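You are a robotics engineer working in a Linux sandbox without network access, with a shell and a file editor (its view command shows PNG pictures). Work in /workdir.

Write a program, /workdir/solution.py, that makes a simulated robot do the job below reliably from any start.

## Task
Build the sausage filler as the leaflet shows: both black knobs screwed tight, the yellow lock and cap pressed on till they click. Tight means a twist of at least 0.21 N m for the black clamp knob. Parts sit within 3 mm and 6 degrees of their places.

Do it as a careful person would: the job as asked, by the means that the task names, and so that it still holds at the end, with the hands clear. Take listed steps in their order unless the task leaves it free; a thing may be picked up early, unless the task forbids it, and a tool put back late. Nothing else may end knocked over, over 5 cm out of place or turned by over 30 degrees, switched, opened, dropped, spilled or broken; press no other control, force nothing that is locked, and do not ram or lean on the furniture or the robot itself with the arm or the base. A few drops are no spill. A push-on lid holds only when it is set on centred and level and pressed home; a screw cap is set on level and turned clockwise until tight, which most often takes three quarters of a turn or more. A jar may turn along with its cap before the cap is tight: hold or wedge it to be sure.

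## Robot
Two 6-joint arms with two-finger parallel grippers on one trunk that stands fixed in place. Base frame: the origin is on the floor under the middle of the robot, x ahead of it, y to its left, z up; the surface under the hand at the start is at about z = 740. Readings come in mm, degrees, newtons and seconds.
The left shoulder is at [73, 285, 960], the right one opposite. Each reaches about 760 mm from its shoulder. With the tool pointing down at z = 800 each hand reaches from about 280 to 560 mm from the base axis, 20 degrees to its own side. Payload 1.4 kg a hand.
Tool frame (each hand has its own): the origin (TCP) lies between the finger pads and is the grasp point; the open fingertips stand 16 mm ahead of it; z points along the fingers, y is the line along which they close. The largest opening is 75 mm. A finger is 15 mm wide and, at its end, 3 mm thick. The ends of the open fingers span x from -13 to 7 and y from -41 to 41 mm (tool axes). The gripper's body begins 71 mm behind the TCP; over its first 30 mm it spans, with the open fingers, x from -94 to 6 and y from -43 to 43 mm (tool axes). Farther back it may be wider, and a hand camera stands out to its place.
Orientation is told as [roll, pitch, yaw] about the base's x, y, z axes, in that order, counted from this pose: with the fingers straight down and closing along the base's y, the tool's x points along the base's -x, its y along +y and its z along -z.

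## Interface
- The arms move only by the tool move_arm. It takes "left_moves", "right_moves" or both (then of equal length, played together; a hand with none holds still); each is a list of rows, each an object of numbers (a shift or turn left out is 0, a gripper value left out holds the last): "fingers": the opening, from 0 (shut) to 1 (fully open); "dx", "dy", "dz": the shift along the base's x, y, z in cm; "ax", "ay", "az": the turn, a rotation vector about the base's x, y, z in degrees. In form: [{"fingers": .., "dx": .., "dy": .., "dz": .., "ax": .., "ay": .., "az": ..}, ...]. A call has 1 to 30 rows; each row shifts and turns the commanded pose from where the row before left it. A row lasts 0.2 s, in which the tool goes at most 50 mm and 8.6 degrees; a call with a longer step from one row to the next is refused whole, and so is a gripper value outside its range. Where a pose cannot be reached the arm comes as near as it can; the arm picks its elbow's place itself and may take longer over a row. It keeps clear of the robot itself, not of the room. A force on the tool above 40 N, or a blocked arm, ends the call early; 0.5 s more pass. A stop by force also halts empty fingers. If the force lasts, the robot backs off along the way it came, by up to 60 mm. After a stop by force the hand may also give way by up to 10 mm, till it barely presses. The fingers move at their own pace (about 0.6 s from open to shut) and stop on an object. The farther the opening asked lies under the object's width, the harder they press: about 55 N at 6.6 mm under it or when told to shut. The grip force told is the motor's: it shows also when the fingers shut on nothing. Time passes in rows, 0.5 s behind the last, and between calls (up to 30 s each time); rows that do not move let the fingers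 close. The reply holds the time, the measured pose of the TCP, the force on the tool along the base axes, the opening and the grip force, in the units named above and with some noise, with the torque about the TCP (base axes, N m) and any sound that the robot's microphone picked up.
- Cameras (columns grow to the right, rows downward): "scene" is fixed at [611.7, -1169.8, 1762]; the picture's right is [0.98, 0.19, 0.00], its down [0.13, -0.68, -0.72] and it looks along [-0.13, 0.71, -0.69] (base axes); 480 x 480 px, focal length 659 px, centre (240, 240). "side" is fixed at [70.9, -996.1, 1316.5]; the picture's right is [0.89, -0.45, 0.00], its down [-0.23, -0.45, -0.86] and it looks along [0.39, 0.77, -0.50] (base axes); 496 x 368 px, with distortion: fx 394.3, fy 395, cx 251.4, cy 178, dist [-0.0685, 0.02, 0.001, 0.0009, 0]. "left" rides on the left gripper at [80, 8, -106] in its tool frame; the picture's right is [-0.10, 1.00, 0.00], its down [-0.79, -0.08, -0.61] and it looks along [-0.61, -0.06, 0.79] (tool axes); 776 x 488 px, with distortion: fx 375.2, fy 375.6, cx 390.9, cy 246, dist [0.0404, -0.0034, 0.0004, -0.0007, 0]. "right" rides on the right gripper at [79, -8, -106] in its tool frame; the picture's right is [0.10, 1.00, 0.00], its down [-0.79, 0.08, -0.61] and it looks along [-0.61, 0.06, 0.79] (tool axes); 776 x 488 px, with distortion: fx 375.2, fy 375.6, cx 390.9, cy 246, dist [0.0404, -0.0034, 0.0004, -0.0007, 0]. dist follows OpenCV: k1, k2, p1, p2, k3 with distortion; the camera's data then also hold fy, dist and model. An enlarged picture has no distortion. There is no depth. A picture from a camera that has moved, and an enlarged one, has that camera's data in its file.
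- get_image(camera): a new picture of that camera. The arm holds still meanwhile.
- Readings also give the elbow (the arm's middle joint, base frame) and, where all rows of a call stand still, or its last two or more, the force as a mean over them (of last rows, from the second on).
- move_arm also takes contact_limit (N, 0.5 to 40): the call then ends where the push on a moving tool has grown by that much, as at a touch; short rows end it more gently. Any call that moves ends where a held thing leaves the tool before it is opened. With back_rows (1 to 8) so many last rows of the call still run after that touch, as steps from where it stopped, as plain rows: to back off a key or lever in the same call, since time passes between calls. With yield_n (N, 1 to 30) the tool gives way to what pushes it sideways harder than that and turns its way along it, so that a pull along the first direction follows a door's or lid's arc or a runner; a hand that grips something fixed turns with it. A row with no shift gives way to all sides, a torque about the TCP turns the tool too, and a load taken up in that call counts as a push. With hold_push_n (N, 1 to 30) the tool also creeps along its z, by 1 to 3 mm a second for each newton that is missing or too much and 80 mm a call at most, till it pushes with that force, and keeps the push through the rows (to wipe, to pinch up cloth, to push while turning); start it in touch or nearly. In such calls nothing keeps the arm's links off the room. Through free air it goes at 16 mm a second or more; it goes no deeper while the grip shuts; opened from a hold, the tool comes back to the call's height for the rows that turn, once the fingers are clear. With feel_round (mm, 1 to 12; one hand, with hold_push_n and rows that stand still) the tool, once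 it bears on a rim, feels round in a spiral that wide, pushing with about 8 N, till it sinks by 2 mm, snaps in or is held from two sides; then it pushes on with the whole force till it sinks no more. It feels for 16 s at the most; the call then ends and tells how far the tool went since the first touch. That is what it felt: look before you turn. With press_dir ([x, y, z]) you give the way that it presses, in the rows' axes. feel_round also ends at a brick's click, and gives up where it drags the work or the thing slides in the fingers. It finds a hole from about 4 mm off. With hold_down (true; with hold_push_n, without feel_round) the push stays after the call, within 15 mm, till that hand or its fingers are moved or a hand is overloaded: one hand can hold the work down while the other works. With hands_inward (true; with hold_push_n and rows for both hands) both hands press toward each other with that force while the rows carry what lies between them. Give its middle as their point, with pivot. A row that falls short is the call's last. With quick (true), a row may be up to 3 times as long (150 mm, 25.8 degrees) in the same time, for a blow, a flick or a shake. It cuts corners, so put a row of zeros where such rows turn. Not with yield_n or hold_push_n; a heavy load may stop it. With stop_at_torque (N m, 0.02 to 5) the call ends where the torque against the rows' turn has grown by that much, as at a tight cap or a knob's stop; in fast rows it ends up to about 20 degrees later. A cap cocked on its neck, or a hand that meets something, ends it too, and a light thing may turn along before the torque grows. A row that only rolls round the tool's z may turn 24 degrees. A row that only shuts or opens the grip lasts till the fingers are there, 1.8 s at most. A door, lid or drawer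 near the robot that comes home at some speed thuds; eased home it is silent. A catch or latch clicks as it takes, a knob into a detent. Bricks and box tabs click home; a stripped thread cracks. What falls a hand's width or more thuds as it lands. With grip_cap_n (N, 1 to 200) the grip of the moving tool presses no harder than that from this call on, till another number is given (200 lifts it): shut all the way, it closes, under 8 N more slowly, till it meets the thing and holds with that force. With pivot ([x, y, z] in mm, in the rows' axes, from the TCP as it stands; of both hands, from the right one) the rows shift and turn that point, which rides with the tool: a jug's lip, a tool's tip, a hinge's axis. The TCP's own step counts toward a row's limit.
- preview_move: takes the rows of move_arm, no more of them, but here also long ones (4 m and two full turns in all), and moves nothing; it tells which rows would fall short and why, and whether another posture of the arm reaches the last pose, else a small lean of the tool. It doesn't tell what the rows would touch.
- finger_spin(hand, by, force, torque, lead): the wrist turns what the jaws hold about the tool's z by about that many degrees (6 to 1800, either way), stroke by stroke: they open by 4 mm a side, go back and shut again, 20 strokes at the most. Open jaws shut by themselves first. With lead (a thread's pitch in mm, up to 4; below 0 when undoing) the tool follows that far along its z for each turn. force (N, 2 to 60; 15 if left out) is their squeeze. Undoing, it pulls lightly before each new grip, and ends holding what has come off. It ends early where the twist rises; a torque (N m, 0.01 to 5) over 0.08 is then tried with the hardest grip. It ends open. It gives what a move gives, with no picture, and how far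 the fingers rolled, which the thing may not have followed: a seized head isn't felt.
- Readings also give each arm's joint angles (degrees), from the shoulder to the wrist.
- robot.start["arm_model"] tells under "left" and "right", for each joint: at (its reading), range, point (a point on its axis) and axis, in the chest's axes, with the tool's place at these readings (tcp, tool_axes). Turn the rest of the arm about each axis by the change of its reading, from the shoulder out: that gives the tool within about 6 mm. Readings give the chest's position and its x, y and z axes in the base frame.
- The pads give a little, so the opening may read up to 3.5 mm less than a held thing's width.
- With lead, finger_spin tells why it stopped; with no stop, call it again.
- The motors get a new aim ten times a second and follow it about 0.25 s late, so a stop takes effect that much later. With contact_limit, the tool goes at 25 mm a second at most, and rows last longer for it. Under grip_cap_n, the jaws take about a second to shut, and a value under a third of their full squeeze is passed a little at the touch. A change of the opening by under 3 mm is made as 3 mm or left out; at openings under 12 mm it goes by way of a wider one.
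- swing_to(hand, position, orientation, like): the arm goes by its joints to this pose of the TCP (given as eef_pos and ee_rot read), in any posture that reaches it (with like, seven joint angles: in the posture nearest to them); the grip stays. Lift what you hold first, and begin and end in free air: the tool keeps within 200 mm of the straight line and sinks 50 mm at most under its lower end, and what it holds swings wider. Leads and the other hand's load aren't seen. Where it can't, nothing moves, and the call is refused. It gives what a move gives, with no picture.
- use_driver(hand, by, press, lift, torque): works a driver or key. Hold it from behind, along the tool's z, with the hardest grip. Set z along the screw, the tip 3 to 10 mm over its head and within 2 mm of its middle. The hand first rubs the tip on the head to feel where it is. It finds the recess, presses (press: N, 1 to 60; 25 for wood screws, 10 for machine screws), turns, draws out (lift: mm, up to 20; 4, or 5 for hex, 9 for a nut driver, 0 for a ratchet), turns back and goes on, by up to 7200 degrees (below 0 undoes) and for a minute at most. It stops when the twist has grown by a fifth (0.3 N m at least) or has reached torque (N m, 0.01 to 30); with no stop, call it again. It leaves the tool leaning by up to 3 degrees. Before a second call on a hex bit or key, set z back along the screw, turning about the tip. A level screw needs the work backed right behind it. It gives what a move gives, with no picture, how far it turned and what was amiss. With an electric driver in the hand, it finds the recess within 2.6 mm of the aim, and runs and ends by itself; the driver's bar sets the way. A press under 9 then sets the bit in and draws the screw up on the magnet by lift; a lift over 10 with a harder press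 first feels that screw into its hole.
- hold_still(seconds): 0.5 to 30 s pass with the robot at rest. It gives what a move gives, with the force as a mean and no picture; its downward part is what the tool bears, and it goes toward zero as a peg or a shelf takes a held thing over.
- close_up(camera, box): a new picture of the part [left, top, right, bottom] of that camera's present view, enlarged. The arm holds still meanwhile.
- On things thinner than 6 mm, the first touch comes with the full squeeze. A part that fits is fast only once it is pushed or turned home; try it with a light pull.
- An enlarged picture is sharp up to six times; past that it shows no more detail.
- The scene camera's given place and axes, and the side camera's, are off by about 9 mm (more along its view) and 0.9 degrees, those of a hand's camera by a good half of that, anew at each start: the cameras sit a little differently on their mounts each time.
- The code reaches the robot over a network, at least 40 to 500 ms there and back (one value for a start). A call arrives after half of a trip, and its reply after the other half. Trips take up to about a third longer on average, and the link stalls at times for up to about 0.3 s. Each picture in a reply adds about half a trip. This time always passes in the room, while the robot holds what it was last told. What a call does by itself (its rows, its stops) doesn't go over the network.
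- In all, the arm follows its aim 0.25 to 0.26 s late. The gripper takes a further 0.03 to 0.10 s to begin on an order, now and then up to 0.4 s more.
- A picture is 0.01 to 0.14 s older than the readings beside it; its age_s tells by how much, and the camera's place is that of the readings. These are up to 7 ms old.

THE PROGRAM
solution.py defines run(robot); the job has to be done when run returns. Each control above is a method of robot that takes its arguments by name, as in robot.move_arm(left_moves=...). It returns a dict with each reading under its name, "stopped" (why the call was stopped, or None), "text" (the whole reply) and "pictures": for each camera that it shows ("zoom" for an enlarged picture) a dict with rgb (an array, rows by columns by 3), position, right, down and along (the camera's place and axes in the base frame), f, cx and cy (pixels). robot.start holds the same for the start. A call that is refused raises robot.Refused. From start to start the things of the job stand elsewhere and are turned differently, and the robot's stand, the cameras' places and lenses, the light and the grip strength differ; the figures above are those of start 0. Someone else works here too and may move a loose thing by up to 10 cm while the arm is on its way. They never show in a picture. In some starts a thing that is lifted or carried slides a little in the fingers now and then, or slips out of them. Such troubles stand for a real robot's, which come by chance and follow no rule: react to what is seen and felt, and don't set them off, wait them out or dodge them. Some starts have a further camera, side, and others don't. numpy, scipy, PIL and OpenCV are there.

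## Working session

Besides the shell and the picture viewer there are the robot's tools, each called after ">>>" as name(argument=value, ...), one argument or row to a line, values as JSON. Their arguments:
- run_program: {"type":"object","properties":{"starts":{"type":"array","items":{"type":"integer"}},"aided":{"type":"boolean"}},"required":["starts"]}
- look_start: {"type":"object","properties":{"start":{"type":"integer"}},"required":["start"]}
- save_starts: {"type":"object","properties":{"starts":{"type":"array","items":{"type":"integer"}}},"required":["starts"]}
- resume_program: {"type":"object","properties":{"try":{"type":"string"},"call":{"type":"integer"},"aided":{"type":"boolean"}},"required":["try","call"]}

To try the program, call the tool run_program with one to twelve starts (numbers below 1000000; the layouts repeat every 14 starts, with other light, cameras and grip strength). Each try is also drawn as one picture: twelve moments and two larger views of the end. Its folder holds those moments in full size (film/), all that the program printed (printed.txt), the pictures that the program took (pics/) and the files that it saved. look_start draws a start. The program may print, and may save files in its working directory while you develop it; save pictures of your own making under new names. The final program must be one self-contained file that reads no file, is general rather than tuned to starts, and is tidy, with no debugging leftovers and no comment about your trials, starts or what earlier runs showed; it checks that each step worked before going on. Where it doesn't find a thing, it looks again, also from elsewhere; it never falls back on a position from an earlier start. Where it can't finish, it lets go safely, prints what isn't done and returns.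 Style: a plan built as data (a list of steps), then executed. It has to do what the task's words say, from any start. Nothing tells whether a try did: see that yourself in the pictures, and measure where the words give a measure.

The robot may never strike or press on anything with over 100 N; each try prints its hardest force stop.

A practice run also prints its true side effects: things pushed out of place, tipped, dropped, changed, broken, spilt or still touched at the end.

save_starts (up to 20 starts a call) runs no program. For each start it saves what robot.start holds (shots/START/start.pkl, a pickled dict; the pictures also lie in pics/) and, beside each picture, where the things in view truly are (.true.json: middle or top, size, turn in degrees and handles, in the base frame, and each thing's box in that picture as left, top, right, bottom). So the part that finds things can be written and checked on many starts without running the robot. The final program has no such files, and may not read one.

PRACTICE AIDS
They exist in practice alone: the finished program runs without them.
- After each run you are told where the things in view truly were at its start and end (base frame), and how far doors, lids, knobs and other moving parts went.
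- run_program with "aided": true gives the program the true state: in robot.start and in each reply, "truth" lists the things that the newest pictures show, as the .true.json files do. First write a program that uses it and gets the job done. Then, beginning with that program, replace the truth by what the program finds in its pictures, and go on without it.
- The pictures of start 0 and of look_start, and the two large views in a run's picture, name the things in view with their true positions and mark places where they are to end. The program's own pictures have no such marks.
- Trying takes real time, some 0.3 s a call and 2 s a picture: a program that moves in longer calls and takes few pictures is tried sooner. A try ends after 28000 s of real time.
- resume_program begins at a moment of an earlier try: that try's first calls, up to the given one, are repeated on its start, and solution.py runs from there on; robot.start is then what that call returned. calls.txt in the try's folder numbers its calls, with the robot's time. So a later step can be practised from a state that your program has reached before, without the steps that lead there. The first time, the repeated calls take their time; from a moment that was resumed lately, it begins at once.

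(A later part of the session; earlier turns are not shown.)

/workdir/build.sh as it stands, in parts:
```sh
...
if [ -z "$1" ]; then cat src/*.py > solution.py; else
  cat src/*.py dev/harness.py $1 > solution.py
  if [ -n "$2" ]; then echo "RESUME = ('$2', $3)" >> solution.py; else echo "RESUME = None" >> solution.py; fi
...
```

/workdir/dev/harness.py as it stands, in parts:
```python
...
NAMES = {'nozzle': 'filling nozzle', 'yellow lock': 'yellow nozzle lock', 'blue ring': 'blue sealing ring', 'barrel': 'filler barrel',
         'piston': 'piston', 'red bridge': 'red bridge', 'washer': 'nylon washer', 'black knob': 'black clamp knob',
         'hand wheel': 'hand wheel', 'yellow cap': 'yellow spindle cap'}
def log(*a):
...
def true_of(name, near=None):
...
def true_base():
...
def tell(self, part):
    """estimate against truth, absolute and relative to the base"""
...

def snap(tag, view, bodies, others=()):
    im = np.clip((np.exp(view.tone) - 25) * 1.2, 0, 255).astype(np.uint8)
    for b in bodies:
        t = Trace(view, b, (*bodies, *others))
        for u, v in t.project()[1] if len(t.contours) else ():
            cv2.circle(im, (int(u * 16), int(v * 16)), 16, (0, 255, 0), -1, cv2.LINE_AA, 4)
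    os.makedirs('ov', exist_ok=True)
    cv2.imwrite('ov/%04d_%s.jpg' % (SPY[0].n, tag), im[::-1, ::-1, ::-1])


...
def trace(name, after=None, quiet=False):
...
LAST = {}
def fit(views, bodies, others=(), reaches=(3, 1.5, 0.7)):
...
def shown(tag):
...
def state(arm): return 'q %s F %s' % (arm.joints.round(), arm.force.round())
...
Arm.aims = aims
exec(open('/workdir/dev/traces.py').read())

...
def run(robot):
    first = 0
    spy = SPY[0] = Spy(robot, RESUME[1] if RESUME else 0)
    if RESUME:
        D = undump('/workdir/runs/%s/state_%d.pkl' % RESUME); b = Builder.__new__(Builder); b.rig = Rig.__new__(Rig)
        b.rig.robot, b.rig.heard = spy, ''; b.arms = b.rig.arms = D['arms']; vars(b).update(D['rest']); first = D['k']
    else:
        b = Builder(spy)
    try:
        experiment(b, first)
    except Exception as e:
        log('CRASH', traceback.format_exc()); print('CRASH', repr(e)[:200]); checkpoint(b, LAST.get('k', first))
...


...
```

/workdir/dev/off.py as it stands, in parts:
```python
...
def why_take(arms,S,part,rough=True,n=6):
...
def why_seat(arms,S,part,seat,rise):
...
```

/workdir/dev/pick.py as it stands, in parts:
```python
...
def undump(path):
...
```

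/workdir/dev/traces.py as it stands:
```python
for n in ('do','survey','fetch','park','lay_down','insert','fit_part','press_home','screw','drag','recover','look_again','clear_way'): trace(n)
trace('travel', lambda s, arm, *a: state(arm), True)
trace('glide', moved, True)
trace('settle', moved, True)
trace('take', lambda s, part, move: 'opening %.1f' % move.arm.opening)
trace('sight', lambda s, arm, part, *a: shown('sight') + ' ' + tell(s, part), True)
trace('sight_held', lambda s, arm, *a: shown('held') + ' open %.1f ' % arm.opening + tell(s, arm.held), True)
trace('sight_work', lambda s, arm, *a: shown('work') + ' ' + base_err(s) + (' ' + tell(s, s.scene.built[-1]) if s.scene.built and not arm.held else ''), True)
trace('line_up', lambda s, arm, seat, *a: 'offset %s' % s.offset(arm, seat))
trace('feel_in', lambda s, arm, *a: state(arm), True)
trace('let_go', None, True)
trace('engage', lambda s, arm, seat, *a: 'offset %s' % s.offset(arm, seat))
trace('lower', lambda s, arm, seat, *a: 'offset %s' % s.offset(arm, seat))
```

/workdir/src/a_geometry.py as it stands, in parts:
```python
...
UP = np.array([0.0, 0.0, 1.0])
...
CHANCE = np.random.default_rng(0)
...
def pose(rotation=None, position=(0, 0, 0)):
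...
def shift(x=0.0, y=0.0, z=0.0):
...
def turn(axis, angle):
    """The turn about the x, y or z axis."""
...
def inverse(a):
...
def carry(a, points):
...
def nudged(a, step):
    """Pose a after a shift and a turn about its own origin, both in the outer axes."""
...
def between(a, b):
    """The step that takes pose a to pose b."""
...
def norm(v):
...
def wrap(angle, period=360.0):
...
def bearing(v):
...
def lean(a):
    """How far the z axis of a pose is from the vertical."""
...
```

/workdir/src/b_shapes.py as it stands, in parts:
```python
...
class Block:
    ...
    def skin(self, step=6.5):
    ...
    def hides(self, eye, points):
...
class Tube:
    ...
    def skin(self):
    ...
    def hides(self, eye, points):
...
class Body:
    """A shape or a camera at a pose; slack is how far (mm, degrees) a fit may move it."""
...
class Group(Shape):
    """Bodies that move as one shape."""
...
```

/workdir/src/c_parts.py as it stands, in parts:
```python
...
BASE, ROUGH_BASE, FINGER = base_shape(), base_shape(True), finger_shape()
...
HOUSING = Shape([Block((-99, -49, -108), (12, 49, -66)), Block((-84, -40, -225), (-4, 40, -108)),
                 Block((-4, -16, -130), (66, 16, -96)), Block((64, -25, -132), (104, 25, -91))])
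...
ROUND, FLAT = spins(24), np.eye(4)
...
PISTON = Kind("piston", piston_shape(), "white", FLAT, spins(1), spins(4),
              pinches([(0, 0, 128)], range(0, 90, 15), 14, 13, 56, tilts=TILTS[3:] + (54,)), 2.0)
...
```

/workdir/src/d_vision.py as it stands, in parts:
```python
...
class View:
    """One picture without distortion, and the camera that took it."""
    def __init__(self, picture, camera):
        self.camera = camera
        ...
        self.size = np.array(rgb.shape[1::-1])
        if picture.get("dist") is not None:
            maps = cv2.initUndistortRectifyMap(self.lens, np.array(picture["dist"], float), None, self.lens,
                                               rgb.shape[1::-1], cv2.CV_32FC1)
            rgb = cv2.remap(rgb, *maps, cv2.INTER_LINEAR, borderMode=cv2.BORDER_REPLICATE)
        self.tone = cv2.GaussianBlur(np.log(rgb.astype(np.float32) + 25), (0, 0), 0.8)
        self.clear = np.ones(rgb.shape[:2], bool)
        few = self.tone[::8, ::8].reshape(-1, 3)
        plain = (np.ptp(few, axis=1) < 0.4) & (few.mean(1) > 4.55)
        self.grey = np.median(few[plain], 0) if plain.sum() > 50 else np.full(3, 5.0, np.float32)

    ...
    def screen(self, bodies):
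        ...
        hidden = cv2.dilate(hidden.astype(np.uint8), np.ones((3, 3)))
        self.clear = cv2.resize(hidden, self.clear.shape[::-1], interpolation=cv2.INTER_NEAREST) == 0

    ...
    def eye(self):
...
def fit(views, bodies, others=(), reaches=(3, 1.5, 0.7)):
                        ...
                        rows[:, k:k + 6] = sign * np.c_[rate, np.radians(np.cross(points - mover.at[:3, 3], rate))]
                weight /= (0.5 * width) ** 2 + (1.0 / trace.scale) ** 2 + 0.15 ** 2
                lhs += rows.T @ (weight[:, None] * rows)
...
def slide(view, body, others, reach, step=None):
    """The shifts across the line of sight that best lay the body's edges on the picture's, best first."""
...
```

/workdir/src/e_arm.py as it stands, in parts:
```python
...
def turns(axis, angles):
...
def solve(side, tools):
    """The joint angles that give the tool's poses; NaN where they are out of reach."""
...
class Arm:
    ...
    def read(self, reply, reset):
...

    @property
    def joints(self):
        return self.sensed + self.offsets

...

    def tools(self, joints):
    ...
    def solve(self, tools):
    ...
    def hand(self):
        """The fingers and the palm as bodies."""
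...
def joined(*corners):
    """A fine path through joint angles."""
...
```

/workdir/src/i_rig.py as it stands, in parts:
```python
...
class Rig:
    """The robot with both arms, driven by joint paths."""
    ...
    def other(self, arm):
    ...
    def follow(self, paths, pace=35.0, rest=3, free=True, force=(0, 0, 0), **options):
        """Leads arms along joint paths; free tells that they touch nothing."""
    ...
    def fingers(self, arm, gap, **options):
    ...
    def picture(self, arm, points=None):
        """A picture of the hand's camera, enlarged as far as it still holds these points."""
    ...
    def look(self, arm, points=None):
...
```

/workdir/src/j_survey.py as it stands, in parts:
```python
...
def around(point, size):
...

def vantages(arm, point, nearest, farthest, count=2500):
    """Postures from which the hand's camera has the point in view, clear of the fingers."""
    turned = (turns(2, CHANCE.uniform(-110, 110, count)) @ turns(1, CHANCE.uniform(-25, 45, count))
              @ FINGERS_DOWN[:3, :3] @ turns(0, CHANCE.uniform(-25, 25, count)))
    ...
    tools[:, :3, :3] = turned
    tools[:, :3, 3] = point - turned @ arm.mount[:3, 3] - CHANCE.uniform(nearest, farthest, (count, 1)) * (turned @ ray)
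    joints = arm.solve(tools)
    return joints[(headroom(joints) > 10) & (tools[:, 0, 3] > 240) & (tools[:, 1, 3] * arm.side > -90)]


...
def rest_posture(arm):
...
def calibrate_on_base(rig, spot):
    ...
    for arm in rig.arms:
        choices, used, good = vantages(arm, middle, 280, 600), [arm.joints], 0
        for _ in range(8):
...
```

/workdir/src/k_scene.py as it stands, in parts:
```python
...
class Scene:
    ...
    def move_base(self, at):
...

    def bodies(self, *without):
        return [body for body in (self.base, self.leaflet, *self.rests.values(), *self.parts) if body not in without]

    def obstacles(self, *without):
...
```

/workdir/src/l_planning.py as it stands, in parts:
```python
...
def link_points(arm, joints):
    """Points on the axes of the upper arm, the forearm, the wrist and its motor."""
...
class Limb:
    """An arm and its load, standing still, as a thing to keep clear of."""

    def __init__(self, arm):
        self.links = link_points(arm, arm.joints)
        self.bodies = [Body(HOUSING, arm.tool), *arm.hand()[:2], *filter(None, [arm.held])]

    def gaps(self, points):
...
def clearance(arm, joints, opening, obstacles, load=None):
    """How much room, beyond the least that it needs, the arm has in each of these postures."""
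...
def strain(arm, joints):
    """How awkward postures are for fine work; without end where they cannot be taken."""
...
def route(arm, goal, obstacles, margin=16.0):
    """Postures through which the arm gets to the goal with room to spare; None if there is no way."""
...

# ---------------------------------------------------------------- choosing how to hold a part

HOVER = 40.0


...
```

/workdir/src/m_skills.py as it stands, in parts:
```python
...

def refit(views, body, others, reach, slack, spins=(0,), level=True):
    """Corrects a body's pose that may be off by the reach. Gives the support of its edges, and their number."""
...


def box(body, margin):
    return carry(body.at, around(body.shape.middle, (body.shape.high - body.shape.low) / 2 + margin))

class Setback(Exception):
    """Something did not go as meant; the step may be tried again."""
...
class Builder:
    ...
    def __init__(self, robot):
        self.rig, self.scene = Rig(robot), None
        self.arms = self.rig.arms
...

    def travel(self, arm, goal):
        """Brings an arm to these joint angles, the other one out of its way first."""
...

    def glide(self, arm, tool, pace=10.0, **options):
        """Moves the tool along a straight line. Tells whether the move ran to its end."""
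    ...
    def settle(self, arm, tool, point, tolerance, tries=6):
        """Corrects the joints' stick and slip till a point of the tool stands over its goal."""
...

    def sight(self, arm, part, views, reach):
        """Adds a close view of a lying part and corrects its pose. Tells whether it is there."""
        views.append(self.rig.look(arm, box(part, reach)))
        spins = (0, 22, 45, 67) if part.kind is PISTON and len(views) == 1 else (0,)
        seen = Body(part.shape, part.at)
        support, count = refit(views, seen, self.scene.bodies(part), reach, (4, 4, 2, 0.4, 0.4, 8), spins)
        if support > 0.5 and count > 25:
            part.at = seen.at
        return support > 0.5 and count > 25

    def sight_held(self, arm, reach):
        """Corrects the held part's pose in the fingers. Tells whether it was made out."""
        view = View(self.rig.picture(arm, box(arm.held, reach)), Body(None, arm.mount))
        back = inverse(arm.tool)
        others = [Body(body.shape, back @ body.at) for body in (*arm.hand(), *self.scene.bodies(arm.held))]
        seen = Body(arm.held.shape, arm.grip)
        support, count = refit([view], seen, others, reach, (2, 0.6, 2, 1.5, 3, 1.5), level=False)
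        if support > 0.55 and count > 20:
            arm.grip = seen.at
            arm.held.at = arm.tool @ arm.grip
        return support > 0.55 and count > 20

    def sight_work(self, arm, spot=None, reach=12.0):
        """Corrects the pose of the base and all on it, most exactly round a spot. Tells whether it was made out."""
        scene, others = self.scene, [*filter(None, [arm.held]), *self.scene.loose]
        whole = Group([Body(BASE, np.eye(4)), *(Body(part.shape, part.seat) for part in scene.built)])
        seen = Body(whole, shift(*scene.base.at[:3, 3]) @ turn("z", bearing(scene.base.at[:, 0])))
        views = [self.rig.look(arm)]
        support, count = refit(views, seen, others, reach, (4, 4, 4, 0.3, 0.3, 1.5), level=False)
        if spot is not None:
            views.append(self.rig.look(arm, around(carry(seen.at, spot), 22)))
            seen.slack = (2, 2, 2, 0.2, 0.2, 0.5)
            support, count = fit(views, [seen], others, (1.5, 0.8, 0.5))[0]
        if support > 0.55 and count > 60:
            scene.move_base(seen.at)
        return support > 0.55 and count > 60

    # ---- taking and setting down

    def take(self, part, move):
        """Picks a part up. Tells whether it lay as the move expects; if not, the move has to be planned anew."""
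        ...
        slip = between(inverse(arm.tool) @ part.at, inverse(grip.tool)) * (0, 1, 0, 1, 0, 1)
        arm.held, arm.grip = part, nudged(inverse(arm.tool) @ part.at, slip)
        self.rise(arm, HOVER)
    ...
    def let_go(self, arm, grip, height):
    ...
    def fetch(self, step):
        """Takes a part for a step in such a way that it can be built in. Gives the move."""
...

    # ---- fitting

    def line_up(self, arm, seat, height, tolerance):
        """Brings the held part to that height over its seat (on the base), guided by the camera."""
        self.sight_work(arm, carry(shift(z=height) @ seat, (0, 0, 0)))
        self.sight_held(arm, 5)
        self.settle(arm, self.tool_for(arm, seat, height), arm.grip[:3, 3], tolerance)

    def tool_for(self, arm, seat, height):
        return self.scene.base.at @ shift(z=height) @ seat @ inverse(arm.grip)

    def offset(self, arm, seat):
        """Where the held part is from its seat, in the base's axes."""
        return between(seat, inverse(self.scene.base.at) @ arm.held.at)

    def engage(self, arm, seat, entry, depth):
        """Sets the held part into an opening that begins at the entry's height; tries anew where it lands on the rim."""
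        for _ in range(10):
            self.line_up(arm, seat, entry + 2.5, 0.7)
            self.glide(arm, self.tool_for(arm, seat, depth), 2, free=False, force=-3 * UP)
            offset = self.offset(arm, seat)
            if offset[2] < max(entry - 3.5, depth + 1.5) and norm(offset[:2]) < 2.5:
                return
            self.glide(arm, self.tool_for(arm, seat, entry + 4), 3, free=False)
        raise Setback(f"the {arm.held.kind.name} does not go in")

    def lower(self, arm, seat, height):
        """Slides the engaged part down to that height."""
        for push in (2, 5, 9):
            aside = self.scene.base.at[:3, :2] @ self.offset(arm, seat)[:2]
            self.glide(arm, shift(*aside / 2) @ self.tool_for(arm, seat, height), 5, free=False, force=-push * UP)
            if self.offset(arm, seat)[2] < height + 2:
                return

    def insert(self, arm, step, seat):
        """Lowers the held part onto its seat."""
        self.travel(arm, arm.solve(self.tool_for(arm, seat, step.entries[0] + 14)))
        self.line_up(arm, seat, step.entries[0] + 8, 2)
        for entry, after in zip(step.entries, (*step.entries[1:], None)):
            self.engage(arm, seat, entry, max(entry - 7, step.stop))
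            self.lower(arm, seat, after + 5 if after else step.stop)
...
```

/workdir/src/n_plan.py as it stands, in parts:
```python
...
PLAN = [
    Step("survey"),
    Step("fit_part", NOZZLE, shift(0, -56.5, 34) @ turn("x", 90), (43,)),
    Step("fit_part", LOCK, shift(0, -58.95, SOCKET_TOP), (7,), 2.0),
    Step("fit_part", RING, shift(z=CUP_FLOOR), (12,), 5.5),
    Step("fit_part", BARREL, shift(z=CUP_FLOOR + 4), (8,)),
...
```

View /tmp/m.png

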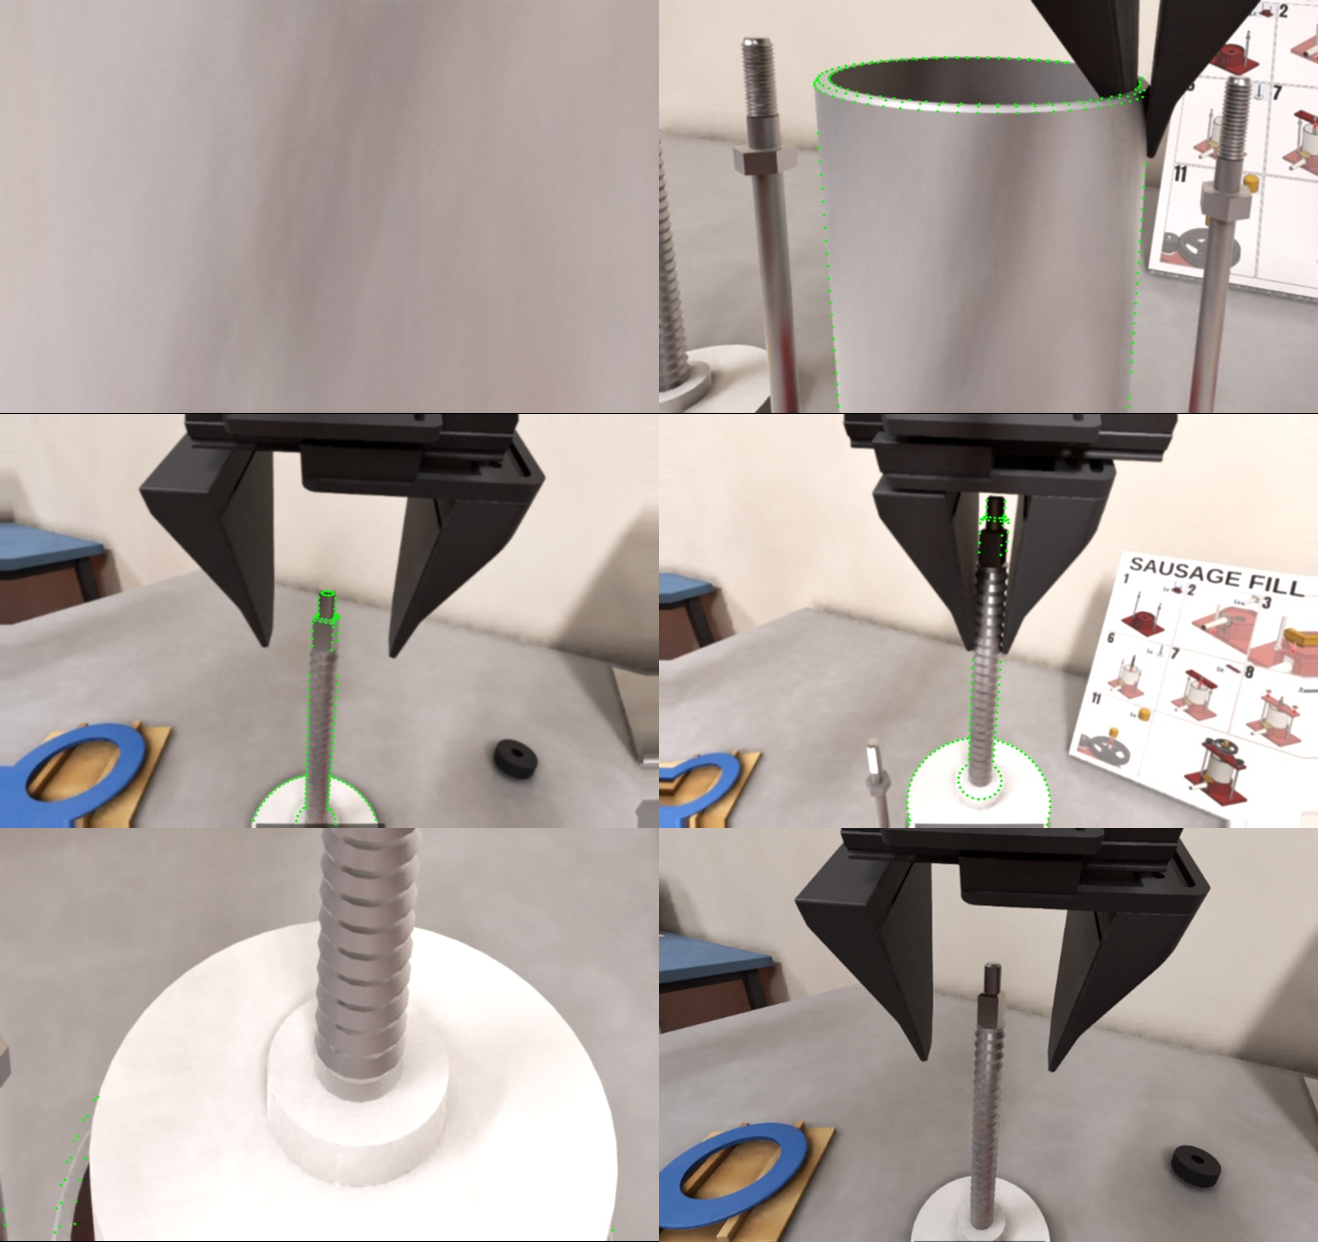

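```bash
cd /workdir && export OMP_NUM_THREADS=1 OPENBLAS_NUM_THREADS=1 && python3 - <<'E'
p='src/d_vision.py'; s=open(p).read()
s=s.replace('''        if picture.get("dist") is not None:
            maps''','''        self.clear = np.ones(rgb.shape[:2], bool)
        if picture.get("dist") is not None:
            maps''')
s=s.replace('''borderMode=cv2.BORDER_REPLICATE)
        self.tone = cv2.GaussianBlur(np.log(rgb.astype(np.float32) + 25), (0, 0), 0.8)
        self.clear = np.ones(rgb.shape[:2], bool)
''','''borderMode=cv2.BORDER_REPLICATE)
            self.clear = cv2.remap(self.clear.astype(np.uint8), *maps, cv2.INTER_NEAREST) > 0
        self.tone = cv2.GaussianBlur(np.log(rgb.astype(np.float32) + 25), (0, 0), 0.8)
''')
s=s.replace("        self.clear = cv2.resize(hidden,","        self.clear &= cv2.resize(hidden,")
s=s.replace("weight /= (0.5 * width) ** 2 + (1.0 / trace.scale) ** 2 + 0.15 ** 2","weight *= 30 / (30 + len(miss)) / ((0.4 * width) ** 2 + (0.7 / trace.scale) ** 2 + 0.15 ** 2)")
open(p,'w').write(s)

p='src/j_survey.py'; s=open(p).read()
s=s.replace('''def vantages(arm, point, nearest, farthest, count=2500):''','''def vantages(arm, point, distances, tilts, count=2500):''')
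s=s.replace("turns(1, CHANCE.uniform(-25, 45, count))","turns(1, -CHANCE.uniform(*tilts, count))")
s=s.replace("CHANCE.uniform(nearest, farthest, (count, 1))","CHANCE.uniform(*distances, (count, 1))")
s=s.replace("vantages(arm, middle, 280, 600)","vantages(arm, middle, (280, 600), (-45, 25))")
s=s.replace(" & (tools[:, 0, 3] > 240) & (tools[:, 1, 3] * arm.side > -90)]"," & (tools[:, 0, 3] > 240) & (tools[:, 1, 3] * arm.side > -150)]")
open(p,'w').write(s)

p='src/l_planning.py'; s=open(p).read()
s=s.replace('''    def __init__(self, arm):
        self.links = link_points(arm, arm.joints)
        self.bodies = [Body(HOUSING, arm.tool), *arm.hand()[:2], *filter(None, [arm.held])]
''','''    def __init__(self, arm, rise=0.0):
        self.links = link_points(arm, arm.joints) + rise * UP
        bodies = [Body(HOUSING, arm.tool), *arm.hand()[:2], *filter(None, [arm.held])]
        self.bodies = [Body(body.shape, shift(z=rise) @ body.at) for body in bodies]
''')
s=s.replace('''

# ---------------------------------------------------------------- choosing how to hold a part
''','''

def watch_posts(watcher, arm, scene, spot, sink):
    """Postures, best first, from which the watcher's camera sees the arm's work at a spot and leaves it room."""
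    choices = vantages(watcher, spot, (190, 560), (0, 65), 6000)
    rays = (watcher.tools(choices) @ watcher.mount)[:, :3, 3] - spot
    own, away = (arm.tool @ arm.mount)[:2, 3] - spot[:2], np.linalg.norm(rays, axis=1)
    alike = rays[:, :2] @ own / norm(own) / np.linalg.norm(rays[:, :2], axis=1)
    costs = away / 250 + alike ** 2 + ((rays[:, 2] / away - 0.55) / 0.3) ** 2 + 0.15 * strain(watcher, choices)
    limbs = [Limb(arm, rise) for rise in (-sink, 0, 30)]
    things = [scene.base, *scene.parts]
    marks = [arm.held.skin[:40]] if arm.held else []
    marks.append(np.vstack([thing.skin for thing in (scene.base, *scene.built)]))
    marks[-1] = marks[-1][np.argsort(np.linalg.norm(marks[-1] - spot, axis=1))[:400:10]]
    posts = []
    for k in np.argsort(costs)[:240]:
        if len(posts) < 25 and clearance(watcher, choices[k], 0, [*scene.obstacles(), *limbs])[0] > 22:
            hidden = [np.any([body.hides(spot + rays[k], points) for body in (*limbs[1].bodies, *things)], 0).mean()
                      for points in marks]
            posts.append((costs[k] + 3 * sum(hidden), k))
    return [choices[k] for _, k in sorted(posts)]


# ---------------------------------------------------------------- choosing how to hold a part
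''')
open(p,'w').write(s)

p='src/k_scene.py'; s=open(p).read()
s=s.replace('''    def bodies(self, *without):''','''    def work(self):
        """The base and all that is built on it, as one body that stands level."""
        whole = Group([Body(BASE, np.eye(4)), *(Body(part.shape, part.seat) for part in self.built)])
        return Body(whole, shift(*self.base.at[:3, 3]) @ turn("z", bearing(self.base.at[:, 0])), (3, 3, 3, 0.25, 0.25, 0.7))

    def bodies(self, *without):''')
open(p,'w').write(s)

p='src/m_skills.py'; s=open(p).read()
a=s.index("def refit("); b=s.index("def box(")
s=s[:a]+'''def refit(views, body, others, reach, spins=(0,), level=False):
    """Corrects a body's pose that may be off by the reach. Gives the support of its edges, and their number."""
    view, tries = views[-1], []
    for spin in spins:
        start = Body(body.shape, body.at @ turn("z", spin))
        ray = start.middle - view.eye
        for step in [np.zeros(3), *slide(view, start, others, reach)[:3]]:
            trial = Body(body.shape, shift(*step - level * ray * step[2] / ray[2]) @ start.at, body.slack)
            support, count = fit(views, [trial], others, (3, 1.5, 0.7, 0.5))[0]
            tries.append((support * count / (count + 12) - 0.006 * norm((trial.at - body.at)[:3, 3]), support, count, trial.at))
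    _, support, count, body.at = max(tries, key=lambda item: item[0])
    return support, count


def nearest_turn(kind, at, wanted):
    """Of the poses that look like this one, the one that is turned most like the wanted one."""
    if kind.symmetry is ROUND:
        return at @ turn("z", bearing((inverse(at) @ wanted)[:, 0]))
    return min(at @ kind.symmetry, key=lambda other: norm(between(other, wanted)[3:]))


'''+s[b:]
a=s.index("    def sight(self"); b=s.index("    # ---- taking and setting down")
s=s[:a]+'''    def sight(self, arm, part, views, reach):
        """Adds a close view of a lying part and corrects its pose. Tells whether it is there."""
        views.append(self.rig.look(arm, box(part, reach)))
        spins = (0, 22, 45, 67) if part.kind is PISTON and len(views) == 1 else (0,)
        seen = Body(part.shape, part.at, (4, 4, 2, 0.2, 0.2, 8))
        support, count = refit(views, seen, self.scene.bodies(part), reach, spins, True)
        if support > 0.5 and count > 25:
            part.at = nearest_turn(part.kind, seen.at, part.at)
        return support > 0.5 and count > 25

    def sight_held(self, arm, reach):
        """Corrects the held part's pose in the fingers. Tells whether it was made out."""
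        view = View(self.rig.picture(arm, box(arm.held, reach)), Body(None, arm.mount))
        back = inverse(arm.tool)
        others = [Body(body.shape, back @ body.at) for body in (*arm.hand(), *self.scene.bodies(arm.held))]
        seen = Body(arm.held.shape, arm.grip, (1.5, 0.5, 1.5, 1, 3, 1))
        support, count = refit([view], seen, others, reach)
        if support > 0.55 and count > 20:
            arm.hold(arm.held, arm.tool @ seen.at)
        return support > 0.55 and count > 20

    def watch(self, arm, spot, sink):
        """Brings the other hand's camera to where it sees this hand's work, if there is such a place."""
        watcher = self.rig.other(arm)
        if watcher.opening > 5:
            self.rig.fingers(watcher, 0)
        for post in watch_posts(watcher, arm, self.scene, carry(self.scene.base.at, spot), sink)[:4]:
            if self.drive(watcher, post):
                self.watcher = watcher
                return

    def compare(self, arm, part, spot):
        """Looks at the work and at a part by it, most closely round a spot, and corrects both poses.

        Tells whether both were made out.
        """
        scene, rig = self.scene, self.rig
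        close = around(carry(scene.base.at, spot), np.array([1, 1, 0.5]) * min(part.shape.reach + 8, 50))
        views = [rig.look(arm), rig.look(arm, close)]
        work, seen = scene.work(), Body(part.shape, part.at, (1, 1, 1, 1, 1, 1) if part is arm.held else (3, 3, 3, 3, 3, 4))
        others = [*arm.hand(), Body(HOUSING, arm.tool), *(body for body in scene.loose if body is not part)]
        moved = copy.copy(work)
        support, count = refit(views[:1], moved, [seen, *others], 10)
        work.at = moved.at if support > 0.62 and count > 100 else work.at
        camera, step = Body(None, np.eye(4)), np.zeros(3)
        if self.watcher:
            far = [rig.look(self.watcher, np.vstack([box(scene.base, 0), box(part, 0)])), rig.look(self.watcher, close)]
            moved = Body(work.shape, work.at, (5, 5, 5, 0.4, 0.4, 0.7))
            refit(far[:1], moved, [seen, *others], 16)
            camera = far[0].camera = far[1].camera = Body(None, work.at @ inverse(moved.at) @ far[0].camera.at)
            moved = Body(part.shape, seen.at, (2, 2, 2, 1, 1, 1))
            refit(far, moved, [work, *others], 9)
            views, step, camera.slack = views + far, moved.middle - seen.middle, (5, 5, 5, 0.4, 0.4, 0.4)
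        starts, tries = (work.at, camera.at, seen.at), []
        for share in (0, 1) if norm(step) > 1 else (0,):
            work.at, camera.at = (shift(*(share - 1) * step) @ at for at in starts[:2])
            seen.at = shift(*share * step) @ starts[2]
            supports = fit(views, [work, seen], others, (3, 1.5, 0.8, 0.5))
            tries.append((supports[0][0] + supports[1][0], supports, work.at, seen.at))
        _, supports, at_work, at_part = max(tries, key=lambda item: item[0])
        if min(support for support, _ in supports) < 0.5 or min(count for _, count in supports) < 25:
            return False
        scene.move_base(at_work)
        if part is arm.held:
            arm.hold(part, at_part)
        else:
            part.at = nearest_turn(part.kind, at_part, part.at)
        return True

'''+s[b:]
a=s.index("    def travel("); b=s.index("    def glide(")
s=s[:a]+'''    def drive(self, arm, goal):
        """Brings an arm to these joint angles round all that is in its way. Tells whether there is such a way."""
        way = route(arm, goal, [*self.scene.obstacles(arm.held), Limb(self.rig.other(arm))])
        if way and not self.rig.follow({arm: joined(*way)}, 26 if arm.held else 34):
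            raise Setback(f"the {arm.name} hand was stopped on its way")
        return way is not None

    def travel(self, arm, goal):
        """Brings an arm to these joint angles, the other one out of its way first."""
        other, self.watcher = self.rig.other(arm), None
        for mover, target in ((other, rest_posture(other)), (arm, goal)):
            if np.abs(mover.joints - target).max() > (5 if mover is other else 0.5) and not self.drive(mover, target):
                raise Setback(f"there is no free way for the {mover.name} hand")

'''+s[b:]
s=s.replace("self.rig, self.scene = Rig(robot), None","self.rig, self.scene, self.watcher = Rig(robot), None, None")
s=s.replace("arm.held, arm.grip = part, nudged(inverse(arm.tool) @ part.at, slip)","arm.hold(part, arm.tool @ nudged(inverse(arm.tool) @ part.at, slip))")
a=s.index("    # ---- fitting")
s=s[:a]+'''    # ---- fitting

    def tool_for(self, arm, seat, height):
        return self.scene.base.at @ shift(z=height) @ seat @ inverse(arm.grip)

    def offset(self, part, seat):
        """Where a part is from its seat, in the base's axes."""
        return between(seat, inverse(self.scene.base.at) @ part.at)

    def engage(self, arm, seat, entry, depth):
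        """Sets the held part into an opening that begins at the entry's height; tries anew where it lands on the rim."""
        part = arm.held
        for _ in range(10):
            self.compare(arm, part, seat[:3, 3] + entry * UP)
            self.settle(arm, self.tool_for(arm, seat, entry + 2.5), arm.grip[:3, 3], 0.7)
            self.glide(arm, self.tool_for(arm, seat, depth), 2, free=False, force=-3 * UP)
            offset = self.offset(part, seat)
            if offset[2] < max(entry - 3.5, depth + 1.5) and norm(offset[:2]) < 2.5:
                return
            self.glide(arm, self.tool_for(arm, seat, entry + 4), 3, free=False)
        raise Setback(f"the {part.kind.name} does not go in")

    def lower(self, arm, seat, height):
        """Slides the engaged part down to that height."""
        for push in (2, 5, 9):
            aside = self.scene.base.at[:3, :2] @ self.offset(arm.held, seat)[:2]
            self.glide(arm, shift(*aside / 2) @ self.tool_for(arm, seat, height), 5, free=False, force=-push * UP)
            if self.offset(arm.held, seat)[2] < height + 2:
                return

    def insert(self, arm, step, seat):
        """Lowers the held part onto its seat."""
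        spot = seat[:3, 3] + step.entries[0] * UP
        self.travel(arm, arm.solve(self.tool_for(arm, seat, step.entries[0] + 14)))
        self.sight_held(arm, 8)
        self.watch(arm, spot, step.entries[0] + 14)
        self.compare(arm, arm.held, spot)
        self.glide(arm, self.tool_for(arm, seat, step.entries[0] + 5), 4)
        for entry, after in zip(step.entries, (*step.entries[1:], None)):
            self.engage(arm, seat, entry, max(entry - 7, step.stop))
            self.lower(arm, seat, after + 5 if after else step.stop)

    def fit_part(self, step):
        move = self.fetch(step)
        arm, seat = move.arm, shift(z=-step.release) @ inverse(self.scene.base.at) @ move.goal
        self.insert(arm, step, seat)
        part = arm.held
        self.compare(arm, part, seat[:3, 3])
        self.let_go(arm, move.grip, 30)
        part.at = self.scene.base.at @ seat
        self.compare(arm, part, seat[:3, 3] + part.shape.high[2] * UP)
        part.seat = seat
'''
open(p,'w').write(s)
p='src/e_arm.py'; s=open(p).read()
s=s.replace('''    @property
    def joints(self):''','''    def hold(self, part, at):
        """Takes the part to be in the fingers at that pose, turned about a round part's axis as before."""
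        if part.kind.symmetry is ROUND:
            at = at @ turn("z", bearing((inverse(at) @ part.at)[:, 0]))
        self.held, self.grip, part.at = part, inverse(self.tool) @ at, at

    @property
    def joints(self):''')
open(p,'w').write(s)
p='dev/traces.py'
open(p,'w').write('''for n in ('do','survey','fetch','park','lay_down','insert','fit_part','press_home','screw','drag','recover','look_again','clear_way'): trace(n)
trace('drive', lambda s, arm, *a: state(arm), True)
trace('glide', moved, True)
trace('settle', moved, True)
trace('take', lambda s, part, move: 'opening %.1f' % move.arm.opening)
trace('sight', lambda s, arm, part, *a: shown('sight') + ' ' + tell(s, part), True)
trace('sight_held', lambda s, arm, *a: shown('held') + ' open %.1f ' % arm.opening + tell(s, arm.held), True)
def shown4(tag):
    views, bodies, others, r = LAST['fit']
    ims = [drawn_on(v, bodies, others) for v in views]; ims += [ims[0] * 0] * (4 - len(ims))
    cv2.imwrite('ov/%04d_%s.jpg' % (SPY[0].n, tag), np.vstack([np.hstack(ims[:2]), np.hstack(ims[2:])]))
    return 'sup ' + ' '.join('%.2f/%d' % x for x in r)
trace('compare', lambda s, arm, part, *a: shown4('cmp') + ' ' + rel(s, part), True)
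trace('let_go', None, True)
trace('engage', lambda s, arm, seat, *a: 'offset %s' % s.offset(arm.held, seat))
trace('lower', lambda s, arm, seat, *a: 'offset %s' % s.offset(arm.held, seat))
''')
p='dev/harness.py'; s=open(p).read()
s=s.replace('''def snap(tag, view, bodies, others=()):
    im''','''def rel(self, part):
    t, b = true_of(NAMES[part.kind.name], part.middle), true_base()
    if not t or not len(b): return 'no truth'
    e = carry(inverse(self.scene.base.at), part.middle); u = carry(inverse(b), t['centre'])
    return 'true %s relerr %s base %s tilt %.1f/%s yaw %.1f/%.0f' % (u, e - u, between(b, self.scene.base.at)[[0, 1, 2, 5]], lean(part.at), t.get('tilt'), bearing((inverse(self.scene.base.at) @ part.at)[:, 0]), wrap(t['yaw'] - bearing(b[:, 0])))


def snap(tag, view, bodies, others=()):
    cv2.imwrite('ov/%04d_%s.jpg' % (SPY[0].n, tag), drawn_on(view, bodies, others))


def drawn_on(view, bodies, others):
    im''')
s=s.replace("    cv2.imwrite('ov/%04d_%s.jpg' % (SPY[0].n, tag), im[::-1, ::-1, ::-1])","    return im[::-1, ::-1, ::-1]")
s=s.replace("vars(b).update(D['rest']);","b.watcher = None; vars(b).update(D['rest']);")
open(p,'w').write(s)
E
cat > /tmp/a.py <<'E'
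exec(open('dev/off.py').read()); exec(open('dev/pick.py').read())
D=undump('runs/019_start11/state_90.pkl'); arms=D['arms']; S=D['rest']['scene']; step=PLAN[3]; part=[p for p in S.loose if p.kind is step.kind][0]
print(why_take(arms,S,part)); print(why_seat(arms,S,part,S.base.at@shift(z=step.release)@step.seat,step.entries[0]+14)); print(part.at[:3,3])
E
python3 /tmp/a.py
```

```text
[(('left', 'SEAL_BOARD'), 121), (('right', 'SEAL_BOARD'), 36), (('right', 'Boards'), 8), (('left', 'Boards'), 6), (('right', 'piston'), 5), (('left', 'piston'), 3)]
[(('right', 'BASE'), 106), (('left', 'BASE'), 8), (('right', 'ok', 12), 3), (('right', 'ok', 0), 3), (('right', 'ok', 10), 3), (('right', 'ok', 18), 3), (('right', 'ok', 26), 3), (('right', 'ok', 34), 3), (('right', 'ok', 41), 3), (('right', 'ok', 47), 3)]
[414.94 122.99 751.65]
```

```bash
cd /workdir && ls && wc -l src/*.py dev/*.py
```

```text
__pycache__
build.sh
dev
mont.py
pics
runs
shots
solution.py
src
start0
truth.py
    91 src/a_geometry.py
   171 src/b_shapes.py
   206 src/c_parts.py
   242 src/d_vision.py
   211 src/e_arm.py
    95 src/f_calibration.py
    70 src/i_rig.py
   104 src/j_survey.py
   231 src/k_scene.py
   347 src/l_planning.py
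   293 src/m_skills.py
    33 src/n_plan.py
    36 dev/basefit.py
    85 dev/dims.py
    13 dev/e1.py
     9 dev/e10.py
     6 dev/e11.py
    29 dev/e2.py
    21 dev/e3.py
    32 dev/e4.py
    24 dev/e5.py
    36 dev/e6.py
    67 dev/e7.py
    42 dev/e8.py
    38 dev/e9.py
    23 dev/fingerfit.py
    13 dev/fkerr.py
    47 dev/fkerr2.py
     8 dev/frames.py
   184 dev/harness.py
    30 dev/kin.py
    58 dev/lib0.py
   107 dev/off.py
    14 dev/pick.py
    11 dev/t1.py
    19 dev/t10.py
    21 dev/t11.py
    17 dev/t2.py
    15 dev/t3.py
    44 dev/t4.py
    15 dev/t5.py
    14 dev/t6.py
    34 dev/t7.py
    21 dev/t8.py
     9 dev/t9.py
    16 dev/traces.py
     8 dev/x1.py
  3260 total
```

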